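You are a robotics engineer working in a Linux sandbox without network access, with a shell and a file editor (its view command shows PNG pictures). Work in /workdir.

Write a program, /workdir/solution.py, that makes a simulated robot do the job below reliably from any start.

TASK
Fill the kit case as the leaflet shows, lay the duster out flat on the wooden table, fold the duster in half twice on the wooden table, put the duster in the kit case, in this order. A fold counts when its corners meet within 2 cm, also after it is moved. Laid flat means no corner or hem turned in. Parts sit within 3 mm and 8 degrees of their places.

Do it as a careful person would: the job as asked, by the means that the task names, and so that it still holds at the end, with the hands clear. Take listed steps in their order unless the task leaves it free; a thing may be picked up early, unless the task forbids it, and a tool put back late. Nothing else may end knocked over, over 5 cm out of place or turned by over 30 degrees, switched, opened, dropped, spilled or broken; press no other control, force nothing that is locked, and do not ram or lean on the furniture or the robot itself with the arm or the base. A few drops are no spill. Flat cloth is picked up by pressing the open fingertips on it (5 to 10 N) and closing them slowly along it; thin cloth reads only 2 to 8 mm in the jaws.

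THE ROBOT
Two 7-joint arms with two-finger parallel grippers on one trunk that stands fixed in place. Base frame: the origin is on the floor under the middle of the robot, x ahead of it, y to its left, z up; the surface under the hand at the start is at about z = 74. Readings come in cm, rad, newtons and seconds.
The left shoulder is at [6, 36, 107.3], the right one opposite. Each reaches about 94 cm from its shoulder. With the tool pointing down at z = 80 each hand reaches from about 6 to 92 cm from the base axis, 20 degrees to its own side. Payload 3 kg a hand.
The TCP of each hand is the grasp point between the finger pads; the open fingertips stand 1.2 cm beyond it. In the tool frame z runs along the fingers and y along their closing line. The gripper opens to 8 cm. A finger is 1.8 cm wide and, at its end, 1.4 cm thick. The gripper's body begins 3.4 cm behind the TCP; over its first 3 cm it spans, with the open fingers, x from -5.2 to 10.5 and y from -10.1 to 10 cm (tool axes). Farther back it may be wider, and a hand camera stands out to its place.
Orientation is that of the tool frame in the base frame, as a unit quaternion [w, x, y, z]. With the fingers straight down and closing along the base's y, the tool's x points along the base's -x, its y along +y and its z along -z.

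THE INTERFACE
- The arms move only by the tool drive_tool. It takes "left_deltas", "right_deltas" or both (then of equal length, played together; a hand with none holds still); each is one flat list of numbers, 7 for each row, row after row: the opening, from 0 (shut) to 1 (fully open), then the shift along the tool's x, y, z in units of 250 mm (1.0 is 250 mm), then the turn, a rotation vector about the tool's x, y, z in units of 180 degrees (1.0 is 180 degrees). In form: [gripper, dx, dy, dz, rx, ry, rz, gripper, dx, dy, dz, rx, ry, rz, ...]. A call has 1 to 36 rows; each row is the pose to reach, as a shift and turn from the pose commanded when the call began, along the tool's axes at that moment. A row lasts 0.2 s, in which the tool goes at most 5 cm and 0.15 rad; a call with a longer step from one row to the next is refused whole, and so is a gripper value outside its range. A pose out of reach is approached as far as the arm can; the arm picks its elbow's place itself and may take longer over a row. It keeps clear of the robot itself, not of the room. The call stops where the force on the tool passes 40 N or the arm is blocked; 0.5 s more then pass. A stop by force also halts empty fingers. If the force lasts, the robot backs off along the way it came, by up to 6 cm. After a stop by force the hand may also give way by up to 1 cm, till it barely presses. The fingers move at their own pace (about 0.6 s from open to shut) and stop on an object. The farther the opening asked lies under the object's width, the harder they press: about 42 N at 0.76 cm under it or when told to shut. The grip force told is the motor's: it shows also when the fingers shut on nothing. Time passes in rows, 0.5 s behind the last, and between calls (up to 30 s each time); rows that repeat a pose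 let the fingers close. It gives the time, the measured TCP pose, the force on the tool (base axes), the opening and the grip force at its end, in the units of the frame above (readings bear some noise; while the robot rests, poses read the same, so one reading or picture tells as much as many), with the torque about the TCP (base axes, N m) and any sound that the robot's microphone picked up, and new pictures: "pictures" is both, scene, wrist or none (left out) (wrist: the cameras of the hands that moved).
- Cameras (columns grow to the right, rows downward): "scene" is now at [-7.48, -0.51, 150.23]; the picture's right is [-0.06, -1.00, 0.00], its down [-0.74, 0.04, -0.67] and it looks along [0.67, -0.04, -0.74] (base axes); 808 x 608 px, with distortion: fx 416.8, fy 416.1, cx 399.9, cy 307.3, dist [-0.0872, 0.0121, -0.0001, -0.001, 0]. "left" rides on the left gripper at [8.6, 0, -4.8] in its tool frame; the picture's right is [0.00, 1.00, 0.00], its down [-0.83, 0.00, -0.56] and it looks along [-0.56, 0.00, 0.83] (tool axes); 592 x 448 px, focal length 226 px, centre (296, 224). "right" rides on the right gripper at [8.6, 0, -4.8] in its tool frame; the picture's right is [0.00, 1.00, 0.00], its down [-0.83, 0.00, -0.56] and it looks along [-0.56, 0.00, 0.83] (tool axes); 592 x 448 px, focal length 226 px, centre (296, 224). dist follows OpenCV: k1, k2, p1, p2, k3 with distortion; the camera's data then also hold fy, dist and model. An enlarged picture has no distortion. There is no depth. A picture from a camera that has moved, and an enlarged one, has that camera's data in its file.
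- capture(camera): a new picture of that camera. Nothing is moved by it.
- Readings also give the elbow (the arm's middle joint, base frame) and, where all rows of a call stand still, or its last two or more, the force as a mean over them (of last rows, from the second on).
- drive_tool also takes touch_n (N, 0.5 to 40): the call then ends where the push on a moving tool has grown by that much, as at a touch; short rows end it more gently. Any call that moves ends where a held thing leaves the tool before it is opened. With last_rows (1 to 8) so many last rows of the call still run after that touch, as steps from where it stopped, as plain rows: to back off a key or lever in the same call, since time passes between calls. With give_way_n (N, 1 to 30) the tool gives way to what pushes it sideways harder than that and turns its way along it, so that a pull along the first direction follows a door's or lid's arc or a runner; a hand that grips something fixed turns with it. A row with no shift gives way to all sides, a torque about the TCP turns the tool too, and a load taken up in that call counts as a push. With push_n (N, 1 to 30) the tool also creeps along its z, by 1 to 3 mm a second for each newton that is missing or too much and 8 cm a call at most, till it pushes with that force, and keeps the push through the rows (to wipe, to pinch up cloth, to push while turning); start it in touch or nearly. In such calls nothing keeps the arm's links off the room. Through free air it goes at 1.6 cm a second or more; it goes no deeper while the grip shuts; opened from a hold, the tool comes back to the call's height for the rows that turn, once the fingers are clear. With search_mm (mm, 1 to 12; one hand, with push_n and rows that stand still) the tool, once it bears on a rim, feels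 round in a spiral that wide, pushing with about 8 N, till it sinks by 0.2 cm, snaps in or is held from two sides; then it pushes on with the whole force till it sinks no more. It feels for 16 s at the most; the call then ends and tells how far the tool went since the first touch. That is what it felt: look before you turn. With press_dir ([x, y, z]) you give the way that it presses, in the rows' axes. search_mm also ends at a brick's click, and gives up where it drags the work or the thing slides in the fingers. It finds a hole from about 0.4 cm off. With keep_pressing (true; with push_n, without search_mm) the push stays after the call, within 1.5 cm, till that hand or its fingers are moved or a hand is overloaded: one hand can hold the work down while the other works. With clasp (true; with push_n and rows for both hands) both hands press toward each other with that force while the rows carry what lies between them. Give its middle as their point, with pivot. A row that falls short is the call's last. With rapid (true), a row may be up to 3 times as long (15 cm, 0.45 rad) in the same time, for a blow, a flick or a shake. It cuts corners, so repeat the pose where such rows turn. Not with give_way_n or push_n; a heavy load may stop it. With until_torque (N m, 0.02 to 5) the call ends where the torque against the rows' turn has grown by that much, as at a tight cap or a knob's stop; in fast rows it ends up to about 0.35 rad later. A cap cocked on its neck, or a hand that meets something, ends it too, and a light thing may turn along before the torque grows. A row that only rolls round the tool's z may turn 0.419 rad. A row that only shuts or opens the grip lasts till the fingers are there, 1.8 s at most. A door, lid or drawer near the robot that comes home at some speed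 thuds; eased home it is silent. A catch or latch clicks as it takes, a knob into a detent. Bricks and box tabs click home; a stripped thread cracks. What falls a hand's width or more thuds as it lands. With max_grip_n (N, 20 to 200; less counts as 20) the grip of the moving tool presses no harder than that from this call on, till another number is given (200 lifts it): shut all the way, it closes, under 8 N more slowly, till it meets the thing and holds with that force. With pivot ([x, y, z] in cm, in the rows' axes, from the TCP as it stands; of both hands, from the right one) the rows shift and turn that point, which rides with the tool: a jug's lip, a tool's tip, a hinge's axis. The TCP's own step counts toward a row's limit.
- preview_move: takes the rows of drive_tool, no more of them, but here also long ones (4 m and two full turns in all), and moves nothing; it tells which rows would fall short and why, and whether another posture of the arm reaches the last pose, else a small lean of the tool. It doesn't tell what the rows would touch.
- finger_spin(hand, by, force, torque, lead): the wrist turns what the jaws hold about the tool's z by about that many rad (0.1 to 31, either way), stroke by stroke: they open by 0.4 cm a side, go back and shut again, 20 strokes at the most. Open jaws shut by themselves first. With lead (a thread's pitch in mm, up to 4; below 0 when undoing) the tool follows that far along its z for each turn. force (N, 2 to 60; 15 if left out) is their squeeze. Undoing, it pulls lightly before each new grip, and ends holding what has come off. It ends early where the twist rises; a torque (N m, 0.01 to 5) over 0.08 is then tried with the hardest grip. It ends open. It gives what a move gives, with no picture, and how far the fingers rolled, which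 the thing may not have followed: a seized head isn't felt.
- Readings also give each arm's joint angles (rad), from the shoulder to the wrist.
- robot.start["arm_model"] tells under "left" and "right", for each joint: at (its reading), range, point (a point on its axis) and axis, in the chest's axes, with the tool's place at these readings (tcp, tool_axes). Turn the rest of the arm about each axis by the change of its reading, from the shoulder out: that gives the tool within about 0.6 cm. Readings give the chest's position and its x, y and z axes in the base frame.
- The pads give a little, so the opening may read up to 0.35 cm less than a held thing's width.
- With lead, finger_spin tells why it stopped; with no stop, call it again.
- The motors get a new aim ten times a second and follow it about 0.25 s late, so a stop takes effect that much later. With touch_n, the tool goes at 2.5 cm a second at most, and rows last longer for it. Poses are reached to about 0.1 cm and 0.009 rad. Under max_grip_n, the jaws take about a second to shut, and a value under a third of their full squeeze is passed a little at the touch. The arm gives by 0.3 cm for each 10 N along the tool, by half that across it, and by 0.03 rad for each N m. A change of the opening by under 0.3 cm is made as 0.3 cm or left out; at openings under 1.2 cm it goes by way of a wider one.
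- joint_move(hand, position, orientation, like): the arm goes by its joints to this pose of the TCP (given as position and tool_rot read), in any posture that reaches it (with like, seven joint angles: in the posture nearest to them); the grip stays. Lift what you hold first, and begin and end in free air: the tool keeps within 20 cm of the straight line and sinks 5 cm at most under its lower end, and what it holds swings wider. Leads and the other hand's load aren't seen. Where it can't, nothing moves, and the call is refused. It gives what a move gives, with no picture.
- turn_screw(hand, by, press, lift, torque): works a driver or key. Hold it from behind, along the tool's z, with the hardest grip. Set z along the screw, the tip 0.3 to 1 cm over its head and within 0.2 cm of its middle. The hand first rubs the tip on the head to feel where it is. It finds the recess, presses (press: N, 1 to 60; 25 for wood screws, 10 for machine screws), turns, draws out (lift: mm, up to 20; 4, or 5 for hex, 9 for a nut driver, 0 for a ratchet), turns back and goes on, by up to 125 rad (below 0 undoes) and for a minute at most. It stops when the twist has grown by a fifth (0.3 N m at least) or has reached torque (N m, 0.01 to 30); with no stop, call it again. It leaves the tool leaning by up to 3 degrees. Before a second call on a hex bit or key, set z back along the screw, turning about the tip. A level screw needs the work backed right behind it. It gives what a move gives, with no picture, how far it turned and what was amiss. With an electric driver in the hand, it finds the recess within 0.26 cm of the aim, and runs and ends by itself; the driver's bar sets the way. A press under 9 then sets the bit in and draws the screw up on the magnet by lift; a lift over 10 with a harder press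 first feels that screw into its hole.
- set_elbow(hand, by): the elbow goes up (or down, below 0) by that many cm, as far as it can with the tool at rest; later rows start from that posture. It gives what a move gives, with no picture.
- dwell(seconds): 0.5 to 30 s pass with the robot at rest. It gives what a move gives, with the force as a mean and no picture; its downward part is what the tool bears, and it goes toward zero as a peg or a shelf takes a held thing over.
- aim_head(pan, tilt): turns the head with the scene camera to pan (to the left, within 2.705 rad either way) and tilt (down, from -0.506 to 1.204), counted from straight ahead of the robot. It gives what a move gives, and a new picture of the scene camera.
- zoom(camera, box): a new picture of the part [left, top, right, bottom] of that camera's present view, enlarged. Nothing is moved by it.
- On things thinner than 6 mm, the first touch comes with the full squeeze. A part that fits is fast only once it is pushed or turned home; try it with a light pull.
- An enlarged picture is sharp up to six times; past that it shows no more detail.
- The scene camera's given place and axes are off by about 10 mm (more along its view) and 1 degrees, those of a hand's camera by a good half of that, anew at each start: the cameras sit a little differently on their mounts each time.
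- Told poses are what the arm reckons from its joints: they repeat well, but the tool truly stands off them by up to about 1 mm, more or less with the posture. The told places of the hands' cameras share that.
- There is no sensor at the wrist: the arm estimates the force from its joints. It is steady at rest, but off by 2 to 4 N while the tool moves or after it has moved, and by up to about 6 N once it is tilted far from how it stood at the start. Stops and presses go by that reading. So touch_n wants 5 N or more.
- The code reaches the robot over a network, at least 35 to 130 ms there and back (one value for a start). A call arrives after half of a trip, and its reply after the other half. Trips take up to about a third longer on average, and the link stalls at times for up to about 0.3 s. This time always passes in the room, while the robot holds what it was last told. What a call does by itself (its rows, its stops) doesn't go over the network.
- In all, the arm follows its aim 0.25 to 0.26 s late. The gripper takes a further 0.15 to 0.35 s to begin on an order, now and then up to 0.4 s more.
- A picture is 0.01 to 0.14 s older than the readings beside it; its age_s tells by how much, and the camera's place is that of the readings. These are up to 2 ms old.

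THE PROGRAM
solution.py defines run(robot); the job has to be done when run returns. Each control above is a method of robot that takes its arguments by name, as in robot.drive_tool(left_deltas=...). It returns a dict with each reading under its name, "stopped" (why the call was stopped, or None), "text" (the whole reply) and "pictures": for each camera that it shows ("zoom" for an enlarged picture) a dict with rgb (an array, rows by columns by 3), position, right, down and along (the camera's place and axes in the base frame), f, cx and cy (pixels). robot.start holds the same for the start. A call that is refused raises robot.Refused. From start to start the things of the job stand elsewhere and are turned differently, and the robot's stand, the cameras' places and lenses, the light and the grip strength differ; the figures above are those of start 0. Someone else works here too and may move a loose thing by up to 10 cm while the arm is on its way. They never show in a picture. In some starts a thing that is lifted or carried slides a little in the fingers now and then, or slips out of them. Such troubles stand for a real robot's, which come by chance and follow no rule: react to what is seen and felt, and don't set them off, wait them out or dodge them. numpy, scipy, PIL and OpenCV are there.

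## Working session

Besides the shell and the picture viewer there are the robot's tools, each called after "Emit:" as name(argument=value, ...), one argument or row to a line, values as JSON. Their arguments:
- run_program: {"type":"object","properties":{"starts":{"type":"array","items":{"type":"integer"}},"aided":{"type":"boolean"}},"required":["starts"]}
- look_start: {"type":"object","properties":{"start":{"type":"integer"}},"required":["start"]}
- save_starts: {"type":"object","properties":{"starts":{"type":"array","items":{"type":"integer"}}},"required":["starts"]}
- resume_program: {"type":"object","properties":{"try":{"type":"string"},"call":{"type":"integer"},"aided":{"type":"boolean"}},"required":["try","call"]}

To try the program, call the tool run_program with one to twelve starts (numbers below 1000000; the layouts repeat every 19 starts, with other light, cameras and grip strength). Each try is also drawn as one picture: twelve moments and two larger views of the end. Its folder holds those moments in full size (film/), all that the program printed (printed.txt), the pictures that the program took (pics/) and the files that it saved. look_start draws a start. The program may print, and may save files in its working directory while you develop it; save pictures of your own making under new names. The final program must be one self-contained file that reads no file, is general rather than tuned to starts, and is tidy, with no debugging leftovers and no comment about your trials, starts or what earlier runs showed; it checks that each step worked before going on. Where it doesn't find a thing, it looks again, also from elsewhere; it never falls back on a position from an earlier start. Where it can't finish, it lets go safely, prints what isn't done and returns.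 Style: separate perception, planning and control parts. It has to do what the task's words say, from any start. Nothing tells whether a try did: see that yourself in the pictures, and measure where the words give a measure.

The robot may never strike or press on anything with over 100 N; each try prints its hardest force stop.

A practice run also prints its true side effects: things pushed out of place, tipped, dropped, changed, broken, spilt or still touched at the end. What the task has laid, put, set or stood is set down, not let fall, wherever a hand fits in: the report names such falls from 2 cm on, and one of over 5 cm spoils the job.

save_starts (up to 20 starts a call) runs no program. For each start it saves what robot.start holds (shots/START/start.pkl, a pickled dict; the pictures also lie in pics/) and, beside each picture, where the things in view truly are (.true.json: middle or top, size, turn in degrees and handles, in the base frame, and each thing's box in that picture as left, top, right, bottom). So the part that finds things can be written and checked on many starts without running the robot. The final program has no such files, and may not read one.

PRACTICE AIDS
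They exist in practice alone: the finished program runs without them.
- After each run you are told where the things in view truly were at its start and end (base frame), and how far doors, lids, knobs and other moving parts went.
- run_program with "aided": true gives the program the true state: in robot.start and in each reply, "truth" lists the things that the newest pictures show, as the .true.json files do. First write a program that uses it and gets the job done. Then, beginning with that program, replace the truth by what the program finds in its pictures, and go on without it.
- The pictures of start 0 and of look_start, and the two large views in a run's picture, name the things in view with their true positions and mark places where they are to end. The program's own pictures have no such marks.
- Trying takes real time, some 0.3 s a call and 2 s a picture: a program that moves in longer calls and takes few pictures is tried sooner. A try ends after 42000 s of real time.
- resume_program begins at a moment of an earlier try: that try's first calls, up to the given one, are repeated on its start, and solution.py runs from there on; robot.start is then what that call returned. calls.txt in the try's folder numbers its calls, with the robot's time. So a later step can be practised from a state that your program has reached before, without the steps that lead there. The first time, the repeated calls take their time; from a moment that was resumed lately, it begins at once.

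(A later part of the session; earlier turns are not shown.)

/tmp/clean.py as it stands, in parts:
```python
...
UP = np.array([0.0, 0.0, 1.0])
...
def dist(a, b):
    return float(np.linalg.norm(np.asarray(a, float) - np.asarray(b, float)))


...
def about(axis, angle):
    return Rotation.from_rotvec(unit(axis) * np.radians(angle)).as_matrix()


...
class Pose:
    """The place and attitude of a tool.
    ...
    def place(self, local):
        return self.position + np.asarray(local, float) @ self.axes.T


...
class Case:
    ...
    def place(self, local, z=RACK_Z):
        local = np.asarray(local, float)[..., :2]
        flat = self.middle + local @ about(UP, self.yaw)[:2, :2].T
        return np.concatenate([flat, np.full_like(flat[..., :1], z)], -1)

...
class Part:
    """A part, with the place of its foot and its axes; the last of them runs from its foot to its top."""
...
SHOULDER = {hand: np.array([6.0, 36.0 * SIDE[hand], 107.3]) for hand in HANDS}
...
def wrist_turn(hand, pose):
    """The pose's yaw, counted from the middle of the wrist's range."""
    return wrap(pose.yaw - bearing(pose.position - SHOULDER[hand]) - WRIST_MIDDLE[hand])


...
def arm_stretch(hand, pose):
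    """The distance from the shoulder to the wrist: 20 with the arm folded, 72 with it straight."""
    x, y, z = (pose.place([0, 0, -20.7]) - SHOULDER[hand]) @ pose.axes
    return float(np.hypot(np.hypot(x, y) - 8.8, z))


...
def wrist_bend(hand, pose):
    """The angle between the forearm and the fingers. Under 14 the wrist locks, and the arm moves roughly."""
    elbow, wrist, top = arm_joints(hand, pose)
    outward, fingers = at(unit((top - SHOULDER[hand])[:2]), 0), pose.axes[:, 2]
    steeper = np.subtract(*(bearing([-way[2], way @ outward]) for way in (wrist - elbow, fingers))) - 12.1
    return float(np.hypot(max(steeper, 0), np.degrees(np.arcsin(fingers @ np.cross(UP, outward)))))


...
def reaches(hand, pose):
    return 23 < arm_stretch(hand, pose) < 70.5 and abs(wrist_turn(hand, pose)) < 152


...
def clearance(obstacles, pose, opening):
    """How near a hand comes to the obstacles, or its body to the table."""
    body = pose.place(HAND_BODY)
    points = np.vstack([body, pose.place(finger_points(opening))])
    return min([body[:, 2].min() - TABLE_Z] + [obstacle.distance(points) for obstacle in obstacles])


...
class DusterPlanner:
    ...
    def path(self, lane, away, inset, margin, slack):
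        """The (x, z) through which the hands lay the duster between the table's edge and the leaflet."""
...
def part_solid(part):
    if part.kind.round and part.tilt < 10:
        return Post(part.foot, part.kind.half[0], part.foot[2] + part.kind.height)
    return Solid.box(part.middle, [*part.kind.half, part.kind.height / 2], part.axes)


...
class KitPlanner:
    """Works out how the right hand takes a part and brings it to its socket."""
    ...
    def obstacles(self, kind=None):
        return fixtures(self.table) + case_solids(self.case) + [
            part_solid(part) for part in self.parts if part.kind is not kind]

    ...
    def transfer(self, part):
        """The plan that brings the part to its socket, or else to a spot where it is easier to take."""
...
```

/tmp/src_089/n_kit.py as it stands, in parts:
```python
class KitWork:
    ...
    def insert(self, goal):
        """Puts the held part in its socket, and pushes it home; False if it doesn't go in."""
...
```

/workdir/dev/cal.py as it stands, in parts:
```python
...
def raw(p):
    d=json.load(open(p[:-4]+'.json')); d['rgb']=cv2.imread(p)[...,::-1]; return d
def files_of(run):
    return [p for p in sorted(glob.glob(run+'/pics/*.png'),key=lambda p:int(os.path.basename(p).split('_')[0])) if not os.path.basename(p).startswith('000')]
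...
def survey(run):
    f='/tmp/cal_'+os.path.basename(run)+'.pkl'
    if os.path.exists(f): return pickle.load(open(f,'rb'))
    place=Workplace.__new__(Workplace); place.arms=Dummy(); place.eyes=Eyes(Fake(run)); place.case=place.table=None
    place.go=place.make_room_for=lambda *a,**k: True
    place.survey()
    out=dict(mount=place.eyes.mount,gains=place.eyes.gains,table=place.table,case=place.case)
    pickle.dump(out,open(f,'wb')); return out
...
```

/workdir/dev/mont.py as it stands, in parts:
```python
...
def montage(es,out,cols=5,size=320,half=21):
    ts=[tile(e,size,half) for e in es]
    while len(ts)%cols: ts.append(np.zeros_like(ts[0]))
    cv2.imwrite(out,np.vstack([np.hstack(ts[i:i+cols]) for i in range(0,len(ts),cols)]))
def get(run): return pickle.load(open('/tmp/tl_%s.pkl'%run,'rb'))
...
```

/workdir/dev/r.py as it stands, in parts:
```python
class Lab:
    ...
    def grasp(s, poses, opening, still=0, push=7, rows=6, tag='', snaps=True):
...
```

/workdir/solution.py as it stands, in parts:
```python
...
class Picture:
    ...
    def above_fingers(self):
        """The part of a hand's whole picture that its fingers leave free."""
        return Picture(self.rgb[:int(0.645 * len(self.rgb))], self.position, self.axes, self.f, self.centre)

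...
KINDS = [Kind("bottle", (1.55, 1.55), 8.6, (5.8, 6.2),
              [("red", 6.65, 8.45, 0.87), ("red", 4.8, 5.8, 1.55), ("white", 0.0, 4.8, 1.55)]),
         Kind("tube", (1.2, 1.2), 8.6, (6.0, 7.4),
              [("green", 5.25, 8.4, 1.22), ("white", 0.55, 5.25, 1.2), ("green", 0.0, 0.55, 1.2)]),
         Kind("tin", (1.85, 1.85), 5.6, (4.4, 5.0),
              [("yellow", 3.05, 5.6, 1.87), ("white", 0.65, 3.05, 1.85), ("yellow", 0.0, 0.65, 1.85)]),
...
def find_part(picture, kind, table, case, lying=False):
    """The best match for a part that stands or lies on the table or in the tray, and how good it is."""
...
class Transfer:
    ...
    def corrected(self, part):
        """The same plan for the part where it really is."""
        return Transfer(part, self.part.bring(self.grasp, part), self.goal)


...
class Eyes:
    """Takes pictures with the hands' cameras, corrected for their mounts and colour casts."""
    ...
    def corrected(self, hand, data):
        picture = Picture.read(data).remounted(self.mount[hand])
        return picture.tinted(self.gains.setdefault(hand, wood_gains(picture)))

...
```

View /workdir/v/m_f2.png

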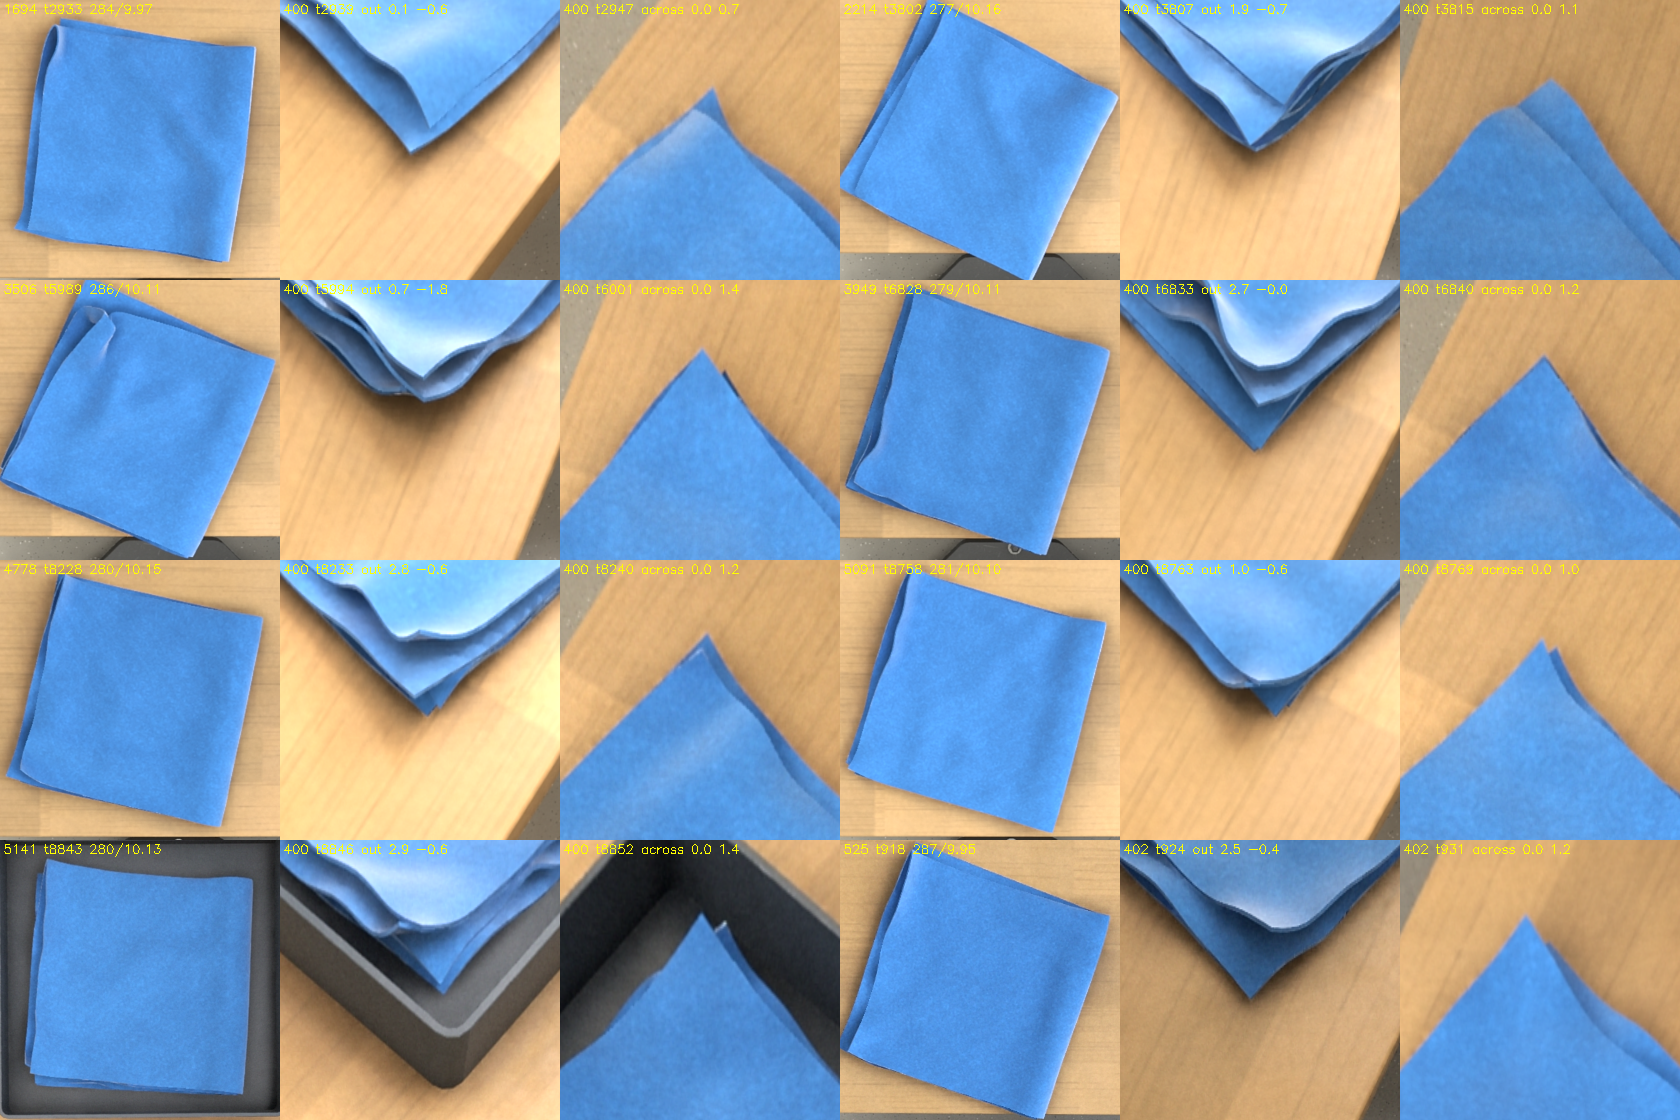

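```bash
cd /workdir; python - <<'EOF'
import sys; sys.path.insert(0,'/workdir/dev')
from mont import *
tl=[e for e in get('089_start402') if e['kind']=='top' and 1300<e['t']<4750]
print(len(tl)); montage(tl[:80],'/workdir/v/m402b.png',10,180,24)
EOF
cat src/n_kit.py
```

```text
81


class KitWork:
    """Stands the parts in their sockets, in the order of the leaflet's steps."""
    GRIP_FORCE = 25
    THERE, FOUND, SURE = 0.25, 0.4, 0.58     # matches that confirm a part, suggest one, and end the search

    def __init__(self, place):
        self.place, self.arms, self.eyes, self.table = place, place.arms, place.eyes, place.table
        self.loose, self.seated = {}, []
        self.failed = []             # poses of the hand that did no good
        self.grip = None             # the part in the hand and the hand's pose, when it was taken

    def planner(self, kind=None):
        """A planner for the table as it was last seen; the arm keeps clear of all but the part of this kind."""
        planner = KitPlanner(self.table, self.place.case, list(self.loose.values()), self.seated, self.failed)
        self.arms.obstacles = planner.obstacles(kind)
        return planner

    def empty_sockets(self):
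        return [kind.name for kind in KINDS if kind not in self.seated]

    # ---- looking

    def find_parts(self, thorough):
        """Looks from one side after another till the case and the loose parts are found."""
        guesses = {kind: [] for kind in KINDS if kind not in self.seated}
        pictures, sure, measured = [], set(), False
        for picture in self.place.case_views():
            measured = measured or self.place.remeasure_case(picture, self.empty_sockets())
            pictures.append(picture.above_fingers())
            for kind, lying in itertools.product(guesses, (False, True)):
                if kind not in sure:
                    part, match = find_part(pictures[-1], kind, self.table, self.place.case, lying)
                    guesses[kind] += [part] * (match > self.FOUND)
                    sure |= {kind} if match > self.SURE and not thorough else set()
            if measured and len(sure) == len(guesses):
                break
        if not measured:
            raise Unfinished("the kit case can't be found again")
        self.loose = {kind: likeliest(pictures, parts) for kind, parts in guesses.items() if parts}

    def look_closely(self, expected):
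        """The part as an enlarged picture shows it near where it is expected, and its match."""
        return find_near(self.eyes.enlarge("right", self.eyes.look("right"), expected.corners(), 1.5), expected)

    def aim(self, plan):
        """Takes the open hand above the part; returns the plan corrected by a close look, or None."""
        for _ in range(3):
            if not plan:
                break
            arrived = self.place.hop(climb(self.table, plan.grasp, EXIT)[-1], plan.opening)
            part, match = self.look_closely(plan.part) if arrived else (None, 0.0)
            if match < self.THERE:
                self.failed.append(plan.grasp)
                break
            self.loose[part.kind] = part
            planner = self.planner(part.kind)
            if planner.allows(plan.corrected(part)):
                return plan.corrected(part)
            plan = planner.transfer(part) if plan.in_socket else planner.best_transfer(
                part, planner.grasps(part), [plan.goal])[1]
        return None

    # ---- taking and letting go

    def follow(self, poses, **options):
        return self.arms.move(*({"right": pose} for pose in poses), **options)

    def held(self):
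        """The part in the hand, where it should be now."""
        part, pose = self.grip
        return part.carried(pose, self.arms.pose("right"))

    def holds(self):
        return bool(self.grip) and self.arms.width("right") > 1.0 and "left the tool" not in (self.arms.stopped or "")

    def withdraw(self, up=EXIT):
        return self.follow(climb(self.table, self.arms.pose("right"), up), pace=1.6)

    def still_holds(self):
        """Whether the part is in the hand; if it isn't, the hand is taken up out of the way."""
        held = self.holds()
        if not held:
            self.grip = None
            self.withdraw()
        return held

    def take(self, plan):
        """Comes down on the part, grips it and lifts it a little; True if the hand holds it."""
        arms, way = self.arms, climb(self.table, plan.grasp, EXIT)[::-1]
        if self.follow(way, pace=2.0):
            self.follow([plan.grasp], pace=0.5, touch_n=8)
        if dist(arms.pose("right").position, plan.grasp.position) < 1.0:
            arms.jaws(["right"], 0.0, max_grip_n=self.GRIP_FORCE)
            if abs(arms.width("right") - plan.width) < 0.5:
                self.grip = plan.part.gripped(arms.pose("right")), arms.pose("right")
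                self.withdraw(3.1)
                return self.still_holds()
            arms.jaws(["right"], plan.opening)
        self.failed.append(plan.grasp)
        self.withdraw()
        return False

    def nudge(self, press, shift):
        """Presses the shut fingertips on a lying part, and draws it along."""
        way = climb(self.table, press, EXIT)[::-1]
        self.failed.append(press)
        if self.place.hop(way[0], 0.0):
            if self.follow(way, pace=2.0):
                self.follow([press.shifted(UP * -1.0)], pace=0.4, touch_n=6)
            now = self.arms.pose("right")
            if dist(now.position, press.position) < 0.7:
                shares = np.r_[0, 0, np.linspace(0, 1, 5 + int(np.linalg.norm(shift) / 0.6)), 1]
                self.arms.press([{"right": now.shifted(shift * share)} for share in shares],
                                [{"right": 0.0}] * len(shares), 6)
            self.withdraw()

    def let_go(self):
        self.arms.jaws(["right"], min(self.arms.width("right") + 0.9, FULL_OPENING))
        self.grip = None
        self.withdraw()

    # ---- putting down

    def hover(self, goal):
        """Brings the held part above its goal, as low as it can; True if it is still in the hand there."""
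        pose, part = self.arms.pose("right"), self.held()
        over = part.bring(pose, goal).shifted(UP * 7.1)
        way = next(filter(self.arms.can_follow, self.planner(part.kind).low_ways(part, pose, over)), None)
        if way:
            arrived = self.arms.move(*way, pace=3.0)
        else:
            arrived = self.withdraw(max(TABLE_Z + EXIT - part.foot[2], 0.1)) and self.place.hop(over)
        return self.still_holds() and arrived

    def lower(self, goal, floor):
        """Lowers the held part toward its goal, from a little above `floor` on by touch."""
        put = self.held().bring(self.arms.pose("right"), goal)
        self.follow([put.shifted(UP * (floor + 2.2 - goal.foot[2]))], pace=1.5)
        self.follow([put.shifted(UP * -0.6)], pace=0.25, touch_n=6)

    def push(self, force, **options):
        self.arms.press([self.arms.poses(["right"])] * 6, [{"right": 0.0}] * 6, force, **options)

    def insert(self, goal):
        """Puts the held part in its socket, and pushes it home; False if it doesn't go in."""
        planner, empty = self.planner(goal.kind), self.empty_sockets()
        if not self.hover(goal):
            return False
        picture = self.eyes.enlarge("right", self.eyes.look("right"), self.place.case.rack_corners(), 0.8)
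        case = refine_case(picture, self.place.case, empty)
        if not case or dist(case.middle, self.place.case.middle) > 0.8:
            return False
        self.place.case = case
        goal = self.planner(goal.kind).seat(goal.kind, bearing(goal.axes[:, 0]) - planner.case.yaw)
        self.lower(goal, RACK_Z)
        if self.held().foot[2] > RACK_Z - 0.2:
            self.push(8, search_mm=4)
        for force in (12, 30):
            if SOCKET_Z + 0.12 < self.held().foot[2] < RACK_Z - 0.2:
                self.push(force)
        if self.held().foot[2] > RACK_Z - 0.7:
            self.withdraw()
            return False
        self.let_go()
        return self.press_home(goal)

    def press_home(self, part):
        """Feels for the top of a part in its socket, and presses on it if it stands proud; True if it is home."""
        arms = self.arms
        home = Pose(part.place([0, 0, part.kind.height + FINGERTIP]), arms.pose("right").yaw)
        over = home.shifted(UP * 3.2)
        if not (self.follow([over], pace=2.0, opening=0.0) or self.place.go({"right": over})):
            return False
        self.follow([home.shifted(UP * -0.5)], pace=0.25, touch_n=6)
        for force in (15, 30):
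            if 0.2 < arms.pose("right").position[2] - home.position[2] < 2.0:
                self.push(force)
        proud = arms.pose("right").position[2] - home.position[2]
        self.withdraw()
        return abs(proud) < 0.3

    def set_down(self, goal):
        """Stands the held part on the table."""
        if self.hover(goal):
            self.lower(goal, TABLE_Z)
            self.let_go()

    def set_aside(self):
        """Stands the held part on a spare spot."""
        planner = self.planner(self.held().kind)
        plan = planner.best_transfer(self.held(), [(0.0, self.arms.pose("right"))], planner.spare_goals(self.held()))[1]
        if plan:
            self.set_down(plan.goal)

    # ---- the whole

    def fit(self, kind):
        """Gets one part into its socket."""
        for attempt in range(24):
            self.planner()
            self.find_parts(thorough=attempt > 0)
            part, planner = self.loose.get(kind), self.planner()
            plan = part and planner.transfer(part)
            stroke = part and not plan and part.tilt > 45 and planner.nudge(part)
            if stroke:
                self.nudge(*stroke)
                continue
            plan = part and self.aim(plan or planner.make_way_for(part))
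            if not (plan and self.take(plan)):
                continue
            if not plan.in_socket:
                self.set_down(plan.goal)
            elif self.insert(plan.goal):
                self.seated.append(kind)
                del self.loose[kind]
                return
            if self.holds():
                self.set_aside()
            if self.holds():
                break
        raise Unfinished(f"the {kind.name} is not in its socket")

    def run(self):
        self.place.make_room_for("right")
        for kind in KINDS:
            self.fit(kind)
```

View /workdir/v/m402b.png

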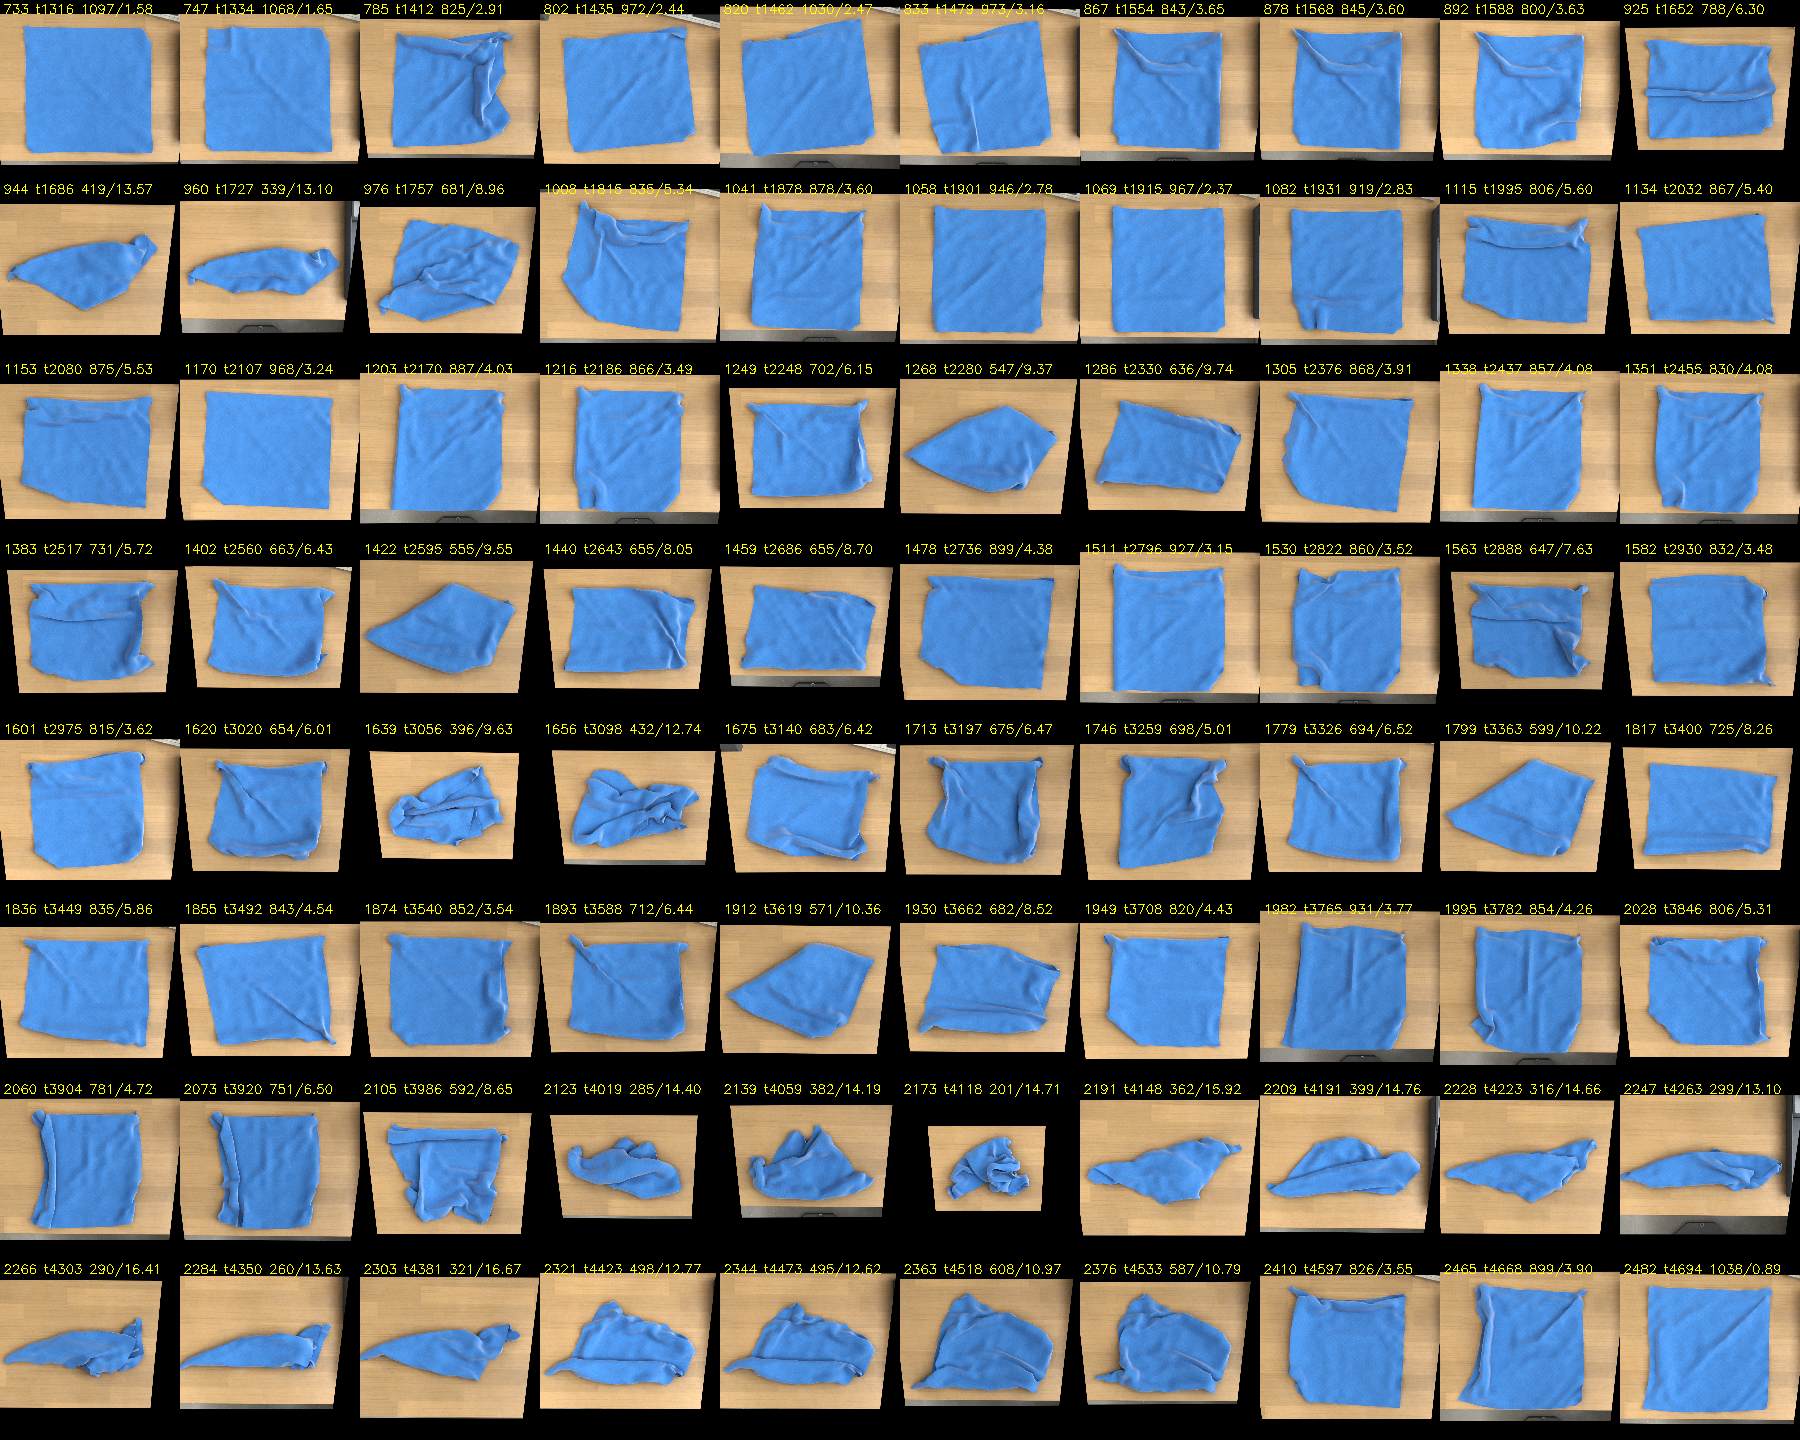

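View /workdir/runs/089_start404/film.png

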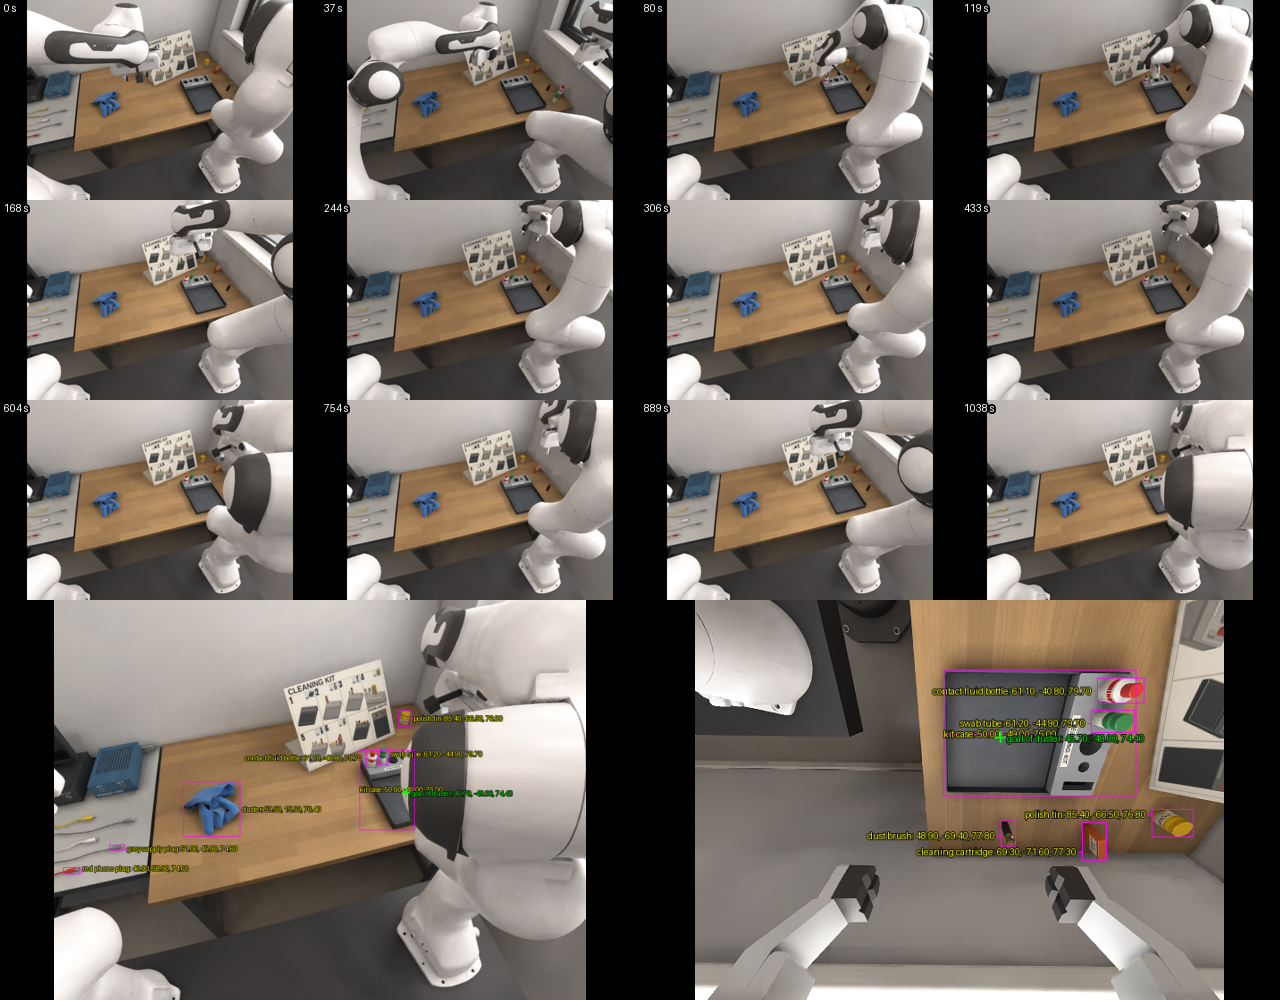

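```bash
cd /workdir; sed -n 140,230p src/g_room.py; sed -n '/^class Kind/,/^class Part/p' solution.py | head -70; cat > /tmp/t404.py <<'EOF'
import sys; sys.path.insert(0,'/workdir/dev')
from cal import *
run='/workdir/runs/089_start404'; c=survey(run); table,case=c['table'],c['case']
ey=Eyes(None); ey.mount,ey.gains=c['mount'],c['gains']
tin=[k for k in KINDS if 'tin' in k.name][0]
fs=[p for p in files_of(run) if 'right' in p]
for p in fs[5:24]:
    pic=ey.corrected('right',raw(p)).above_fingers()
    part,m=find_part(pic,tin,table,case,False)
    print(os.path.basename(p),np.round(pic.position),None if part is None else np.round(part.foot,1),round(m,2))
EOF
python /tmp/t404.py
```

```text
    def distance(self, points):
        return float((points @ self.normals.T - self.offsets).max(1).min())


class Post:
    """An upright cylinder as an obstacle."""

    def __init__(self, place, radius, top):
        self.place, self.radius, self.top = np.array(place[:2], float), radius, top

    def distance(self, points):
        out = np.linalg.norm(points[:, :2] - self.place, axis=1) - self.radius
        return float(np.maximum(out, points[:, 2] - self.top).min())


def fixtures(table):
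    """The leaflet, and the wall with its window sill that runs along the table's right edge."""
    right, left = (at(end, TABLE_Z) for end in table.leaflet)
    along = unit(left - right)
    back = np.cross(along, UP)
    face = -back * np.cos(np.radians(LEAFLET_LEAN)) + UP * np.sin(np.radians(LEAFLET_LEAN))
    leaflet = Solid([(right, face), (right, -along), (left, along),
                     (right + back * LEAFLET_DEPTH, back), (right + UP * LEAFLET_HEIGHT, UP)])
    wall = Solid([(np.array([0, table.right - WALL_GAP, 0]), [0, 1, 0])])
    sill = Solid([(np.array([0, table.right + SILL_DEPTH, 0]), [0, 1, 0]),
                  (UP * SILL_HEIGHTS[0], -UP), (UP * SILL_HEIGHTS[1], UP)])
    return [leaflet, wall, sill]


def case_solids(case):
    """The case's three free walls and its rack."""
    (x, y), rim = CASE_HALF - 0.2, RIM_Z - TABLE_Z
    boxes = [((-x, 0), (0.3, y, rim)), ((0, y), (x, 0.3, rim)), ((0, -y), (x, 0.3, rim)),
             ((RACK_LOW + RACK_HIGH) / 2, (*(RACK_HIGH - RACK_LOW) / 2 + 0.4, RACK_Z - TABLE_Z))]
    return [Solid.box(case.place(middle, TABLE_Z), half, about(UP, case.yaw)) for middle, half in boxes]


def clearance(obstacles, pose, opening):
    """How near a hand comes to the obstacles, or its body to the table."""
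    body = pose.place(HAND_BODY)
    points = np.vstack([body, pose.place(finger_points(opening))])
    return min([body[:, 2].min() - TABLE_Z] + [obstacle.distance(points) for obstacle in obstacles])


def arm_line(hand, pose):
    """Points along the forearm and the wrist."""
    elbow, wrist, top = arm_joints(hand, pose)
    return np.vstack([np.linspace(elbow, wrist, 12), np.linspace(wrist, top, 3),
                      pose.place([[0, 0, z] for z in (-25, -15)])])


def arms_gap(step, spare=0.0):
    """The room left between the two hands, and between the arms with so much to spare."""
    lines = [arm_line(hand, step[hand]) for hand in HANDS]
    left, right = (step[hand].place(HAND_BODY[::3]) for hand in HANDS)
    return float(min(spatial.distance.cdist(*lines).min() - 13 - spare,
                     spatial.distance.cdist(left, right).min() - 0.5,
                     spatial.distance.cdist(left, lines[1]).min() - 7 - spare,
                     spatial.distance.cdist(right, lines[0]).min() - 7 - spare))


def is_free(obstacles, step, opening=0.0):
    """Whether the hands reach a step, clear of the room and of each other."""
    return (all(reaches(hand, pose) and clearance(obstacles, pose, opening) > 0.5
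                for hand, pose in step.items()) and (len(step) < 2 or arms_gap(step) > 1.0))
class Kind:
    """A part of the kit: its size, the heights at which it may be taken, and its bands of colour.

    A band is (colour, lower height, upper height, half width); the part is sought by the first.
    Where the bands don't tell its ends apart, marks (colour, height) do.
    """

    def __init__(self, name, half, height, grips, bands, marks=()):
        self.name, self.half, self.height, self.grips = name, np.array(half), height, grips
        self.bands, self.marks, self.round = bands, marks, half[0] == half[1]

    def section(self, half_width):
        """Points round a band, and the outward normals there."""
        if self.round:
            normals = np.array([at(heading(angle), 0) for angle in range(0, 360, 12)])
            return normals * half_width, normals
        normals = np.repeat([at(heading(angle), 0) for angle in range(0, 360, 90)], 7, axis=0)
        along = np.cross(UP, normals) * np.tile(np.linspace(-0.97, 0.97, 7), 4)[:, None]
        return (normals + along) * [half_width, self.half[1], 0], normals


# In the order of the leaflet's steps.
KINDS = [Kind("bottle", (1.55, 1.55), 8.6, (5.8, 6.2),
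              [("red", 6.65, 8.45, 0.87), ("red", 4.8, 5.8, 1.55), ("white", 0.0, 4.8, 1.55)]),
         Kind("tube", (1.2, 1.2), 8.6, (6.0, 7.4),
              [("green", 5.25, 8.4, 1.22), ("white", 0.55, 5.25, 1.2), ("green", 0.0, 0.55, 1.2)]),
         Kind("tin", (1.85, 1.85), 5.6, (4.4, 5.0),
              [("yellow", 3.05, 5.6, 1.87), ("white", 0.65, 3.05, 1.85), ("yellow", 0.0, 0.65, 1.85)]),
         Kind("brush", (0.95, 0.95), 7.6, (4.7, 5.2),
              [("black", 0.0, 4.75, 0.92), (None, 5.75, 7.15, 0.88)], [("white", 5.25), ("brown", 6.6)]),
         Kind("cartridge", (2.9, 0.85), 6.6, (4.6, 5.7),
              [("orange", 0.1, 6.4, 2.9)], [("white", 4.8), ("orange", 1.6)])]


class Part:
044_right.png [ 56. -47. 114.] [ 79.7 -67.7  74. ] 0.75
049_right.png [ 43. -64.  90.] [ 50.8 -70.1  74. ] 0.09
060_right.png [ 53. -46.  89.] None 0.0
074_right.png [ 56. -47. 114.] [ 79.7 -67.6  74. ] 0.75
079_right.png [ 35. -59.  96.] [ 51.6 -70.4  74. ] 0.07
089_right.png [ 59. -53.  95.] [ 35.  -29.2  74. ] 0.02
103_right.png [ 56. -47. 114.] [ 79.6 -67.6  74. ] 0.75
107_right.png [ 77. -59.  92.] [ 79.7 -67.5  74. ] 0.81
115_right.png [ 56. -47. 114.] [ 85.4 -66.6  74. ] 0.76
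121_right.png [ 39. -60. 114.] [ 72.8 -73.8  74. ] 0.17
125_right.png [ 62. -48. 114.] [ 85.4 -66.5  74. ] 0.7
129_right.png [ 39. -33. 114.] [ 48.4 -71.9  74. ] 0.09
133_right.png [ 38. -41. 115.] [ 85.4 -66.7  74. ] 0.81
136_right.png [ 56. -47. 114.] [ 85.4 -66.6  74. ] 0.74
141_right.png [ 39. -60. 114.] [ 28.5 -41.5  74. ] 0.1
144_right.png [ 62. -48. 114.] [ 85.4 -66.5  74. ] 0.69
148_right.png [ 39. -33. 114.] [ 50.4 -70.9  74. ] 0.08
151_right.png [ 38. -41. 114.] [ 85.4 -66.7  74. ] 0.79
155_right.png [ 56. -47. 114.] [ 85.4 -66.6  74. ] 0.78
```

```bash
cd /workdir; sed -n 98,116p runs/089_start404/calls.txt | tr '\n' ';'; cat >> /tmp/t404.py <<'EOF'
EOF
cat > /tmp/t404b.py <<'EOF'
import sys; sys.path.insert(0,'/workdir/dev')
from cal import *
run='/workdir/runs/089_start404'; c=survey(run); table,case=c['table'],c['case']
print(table.leaflet,table.right,table.back)
K={k.name:k for k in KINDS}
def P(n,x,y,yaw=0): return Part(K[n],np.array([x,y,74.0]),about(UP,yaw))
for x,y in ((79.7,-67.6),(83,-67),(85.4,-66.5)):
    tin=P('tin',x,y); loose=[tin,P('brush',48.9,-69.4),P('cartridge',69.3,-71.6,0)]
    pl=KitPlanner(table,case,loose,[K['bottle'],K['tube']],[])
    plan=pl.transfer(tin); print(x,y,dist(tin.foot[:2],SHOULDER['right'][:2]),plan and (np.round(plan.grasp.position,1),np.round(plan.grasp.angles),plan.in_socket,arm_stretch('right',plan.grasp)))
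obs=pl.obstacles(K['tin']); rows=[]
for pitch,h,turn,roll in itertools.product((-15,-22,-30,-38,-46,-55,-65,22,32,44,55,65),(3.6,4.4,5.0),range(0,360,15),(0,-9,9,-20,20,-32,32,-45,45)):
    pose=Pose(tin.place([0,0,h]),turn,pitch,roll)
    if reaches('right',pose):
        cl=clearance(obs,pose,5.5)
        if cl>0.25: rows.append((abs(pitch)+abs(roll),pitch,roll,turn,h,round(arm_stretch('right',pose),1),round(cl,2),round(clearance([part_solid(tin)],pose,16),2),round(wrist_turn('right',pose)),round(wrist_bend('right',pose))))
for r in sorted(rows)[:25]: print(r)
print(len(rows))
EOF
python /tmp/t404b.py
```

```text
98 150.2 s drive_tool;99 150.3 s capture;100 156.2 s preview_move;101 158.5 s drive_tool;102 158.6 s capture;103 165.5 s preview_move;104 167.9 s drive_tool;105 167.9 s capture;106 175.1 s preview_move;107 178.2 s drive_tool;108 178.3 s capture;109 184.5 s preview_move;110 186.0 s drive_tool;111 186.1 s capture;112 186.8 s zoom;113 193.2 s preview_move;114 196.3 s drive_tool;115 196.4 s capture;116 200.8 s preview_move;[[ 78.48491237 -59.3772221 ]
 [ 66.55626789 -19.10679324]] -78.2500000000002 99.70000000000022
79.7 -67.6 80.18883962248113 (array([ 79.7, -67.6,  79. ]), array([285.,  -8.,   0.]), np.True_, 70.18913251555489)
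83 -67 83.00602387778854 (array([ 83., -67.,  79.]), array([90., 20., -9.]), np.True_, 69.96105658059332)
85.4 -66.5 85.0565106267592 None
(35, -15, -20, 45, 4.4, 69.9, 0.37, 1.29, 21, 30)
(35, -15, -20, 45, 5.0, 69.8, 0.64, 1.59, 21, 30)
(35, -15, -20, 60, 4.4, 70.4, 2.09, 1.29, 36, 36)
(35, -15, -20, 60, 5.0, 70.3, 2.09, 1.59, 36, 36)
(35, -15, 20, 300, 5.0, 69.9, 0.37, 1.59, -84, 32)
(39, -30, -9, 30, 4.4, 69.8, 0.26, 1.05, 6, 33)
(39, -30, -9, 30, 5.0, 69.7, 0.38, 1.58, 6, 33)
(42, -22, -20, 45, 3.6, 69.6, 0.41, 0.72, 21, 27)
(42, -22, -20, 45, 4.4, 69.4, 0.6, 1.14, 21, 27)
(42, -22, -20, 45, 5.0, 69.3, 0.87, 1.65, 21, 27)
(42, -22, -20, 60, 4.4, 70.4, 0.52, 1.14, 36, 38)
(42, -22, -20, 60, 5.0, 70.3, 0.52, 1.65, 36, 38)
(42, 22, -20, 90, 3.6, 69.7, 0.57, 0.72, 66, 29)
(42, 22, -20, 90, 4.4, 69.6, 0.58, 1.14, 66, 29)
(42, 22, -20, 90, 5.0, 69.4, 0.58, 1.65, 66, 29)
(42, 22, -20, 105, 3.6, 69.2, 0.31, 0.72, 81, 22)
(42, 22, -20, 105, 4.4, 69.0, 0.49, 1.14, 81, 22)
(42, 22, -20, 105, 5.0, 68.9, 0.49, 1.65, 81, 22)
(42, 22, 20, 240, 4.4, 70.4, 0.42, 1.14, -144, 38)
(42, 22, 20, 240, 5.0, 70.3, 0.42, 1.65, -144, 38)
(47, -15, -32, 60, 3.6, 68.5, np.float64(0.57), 0.55, 36, 16)
(47, -15, -32, 60, 4.4, 68.3, 1.13, 1.06, 36, 16)
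(47, -15, -32, 60, 5.0, 68.2, 1.4, 1.52, 36, 16)
(47, -15, -32, 75, 3.6, 69.2, np.float64(0.57), 0.55, 51, 26)
(47, -15, -32, 75, 4.4, 69.0, 1.12, 1.06, 51, 26)
45
```

```bash
cd /workdir; python - <<'EOF'
import cv2,numpy as np
d='runs/089_start404/pics/'
ims=[cv2.resize(cv2.imread(d+f),(592,448)) for f in ('103_right.png','107_right.png','115_right.png')]
cv2.imwrite('v/t404.png',np.hstack(ims))
EOF
sed -n '/^class Pose/,/^# ====/p' solution.py | head -70
```

```text
class Pose:
    """The place and attitude of a tool.

    With no pitch and roll the fingers point down and the hand's camera looks toward the
    bearing `yaw`; the fingers close across that bearing. A positive pitch leans the hand
    away from its camera's side, and roll leans it along its closing line.
    """
    DOWN = np.diag([-1.0, 1.0, -1.0])

    def __init__(self, position, yaw=0.0, pitch=0.0, roll=0.0):
        self.position = np.array(position, float)
        self.angles = np.array([yaw, pitch, roll], float)
        self.yaw = float(yaw)
        self.axes = Rotation.from_euler("ZYX", self.angles, degrees=True).as_matrix() @ self.DOWN

    @staticmethod
    def from_axes(position, axes):
        return Pose(position, *Rotation.from_matrix(axes @ Pose.DOWN).as_euler("ZYX", degrees=True))

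    @staticmethod
    def read(reply, hand):
        w, x, y, z = reply[hand + "_tool_rot"]
        return Pose.from_axes(reply[hand + "_position"], Rotation.from_quat([x, y, z, w]).as_matrix())

    def moved_to(self, position):
        return Pose(position, *self.angles)

    def shifted(self, shift):
        return self.moved_to(self.position + shift)

    def raised_to(self, z):
        return self.moved_to(at(self.position, z))

    def turned(self, axis, angle):
        return Pose.from_axes(self.position, about(axis, angle) @ self.axes)

    def toward(self, other, share):
        return Pose(self.position + (other.position - self.position) * share,
                    *(self.angles + (other.angles - self.angles) * share))

    def place(self, local):
        return self.position + np.asarray(local, float) @ self.axes.T


# =====================================================================================
```

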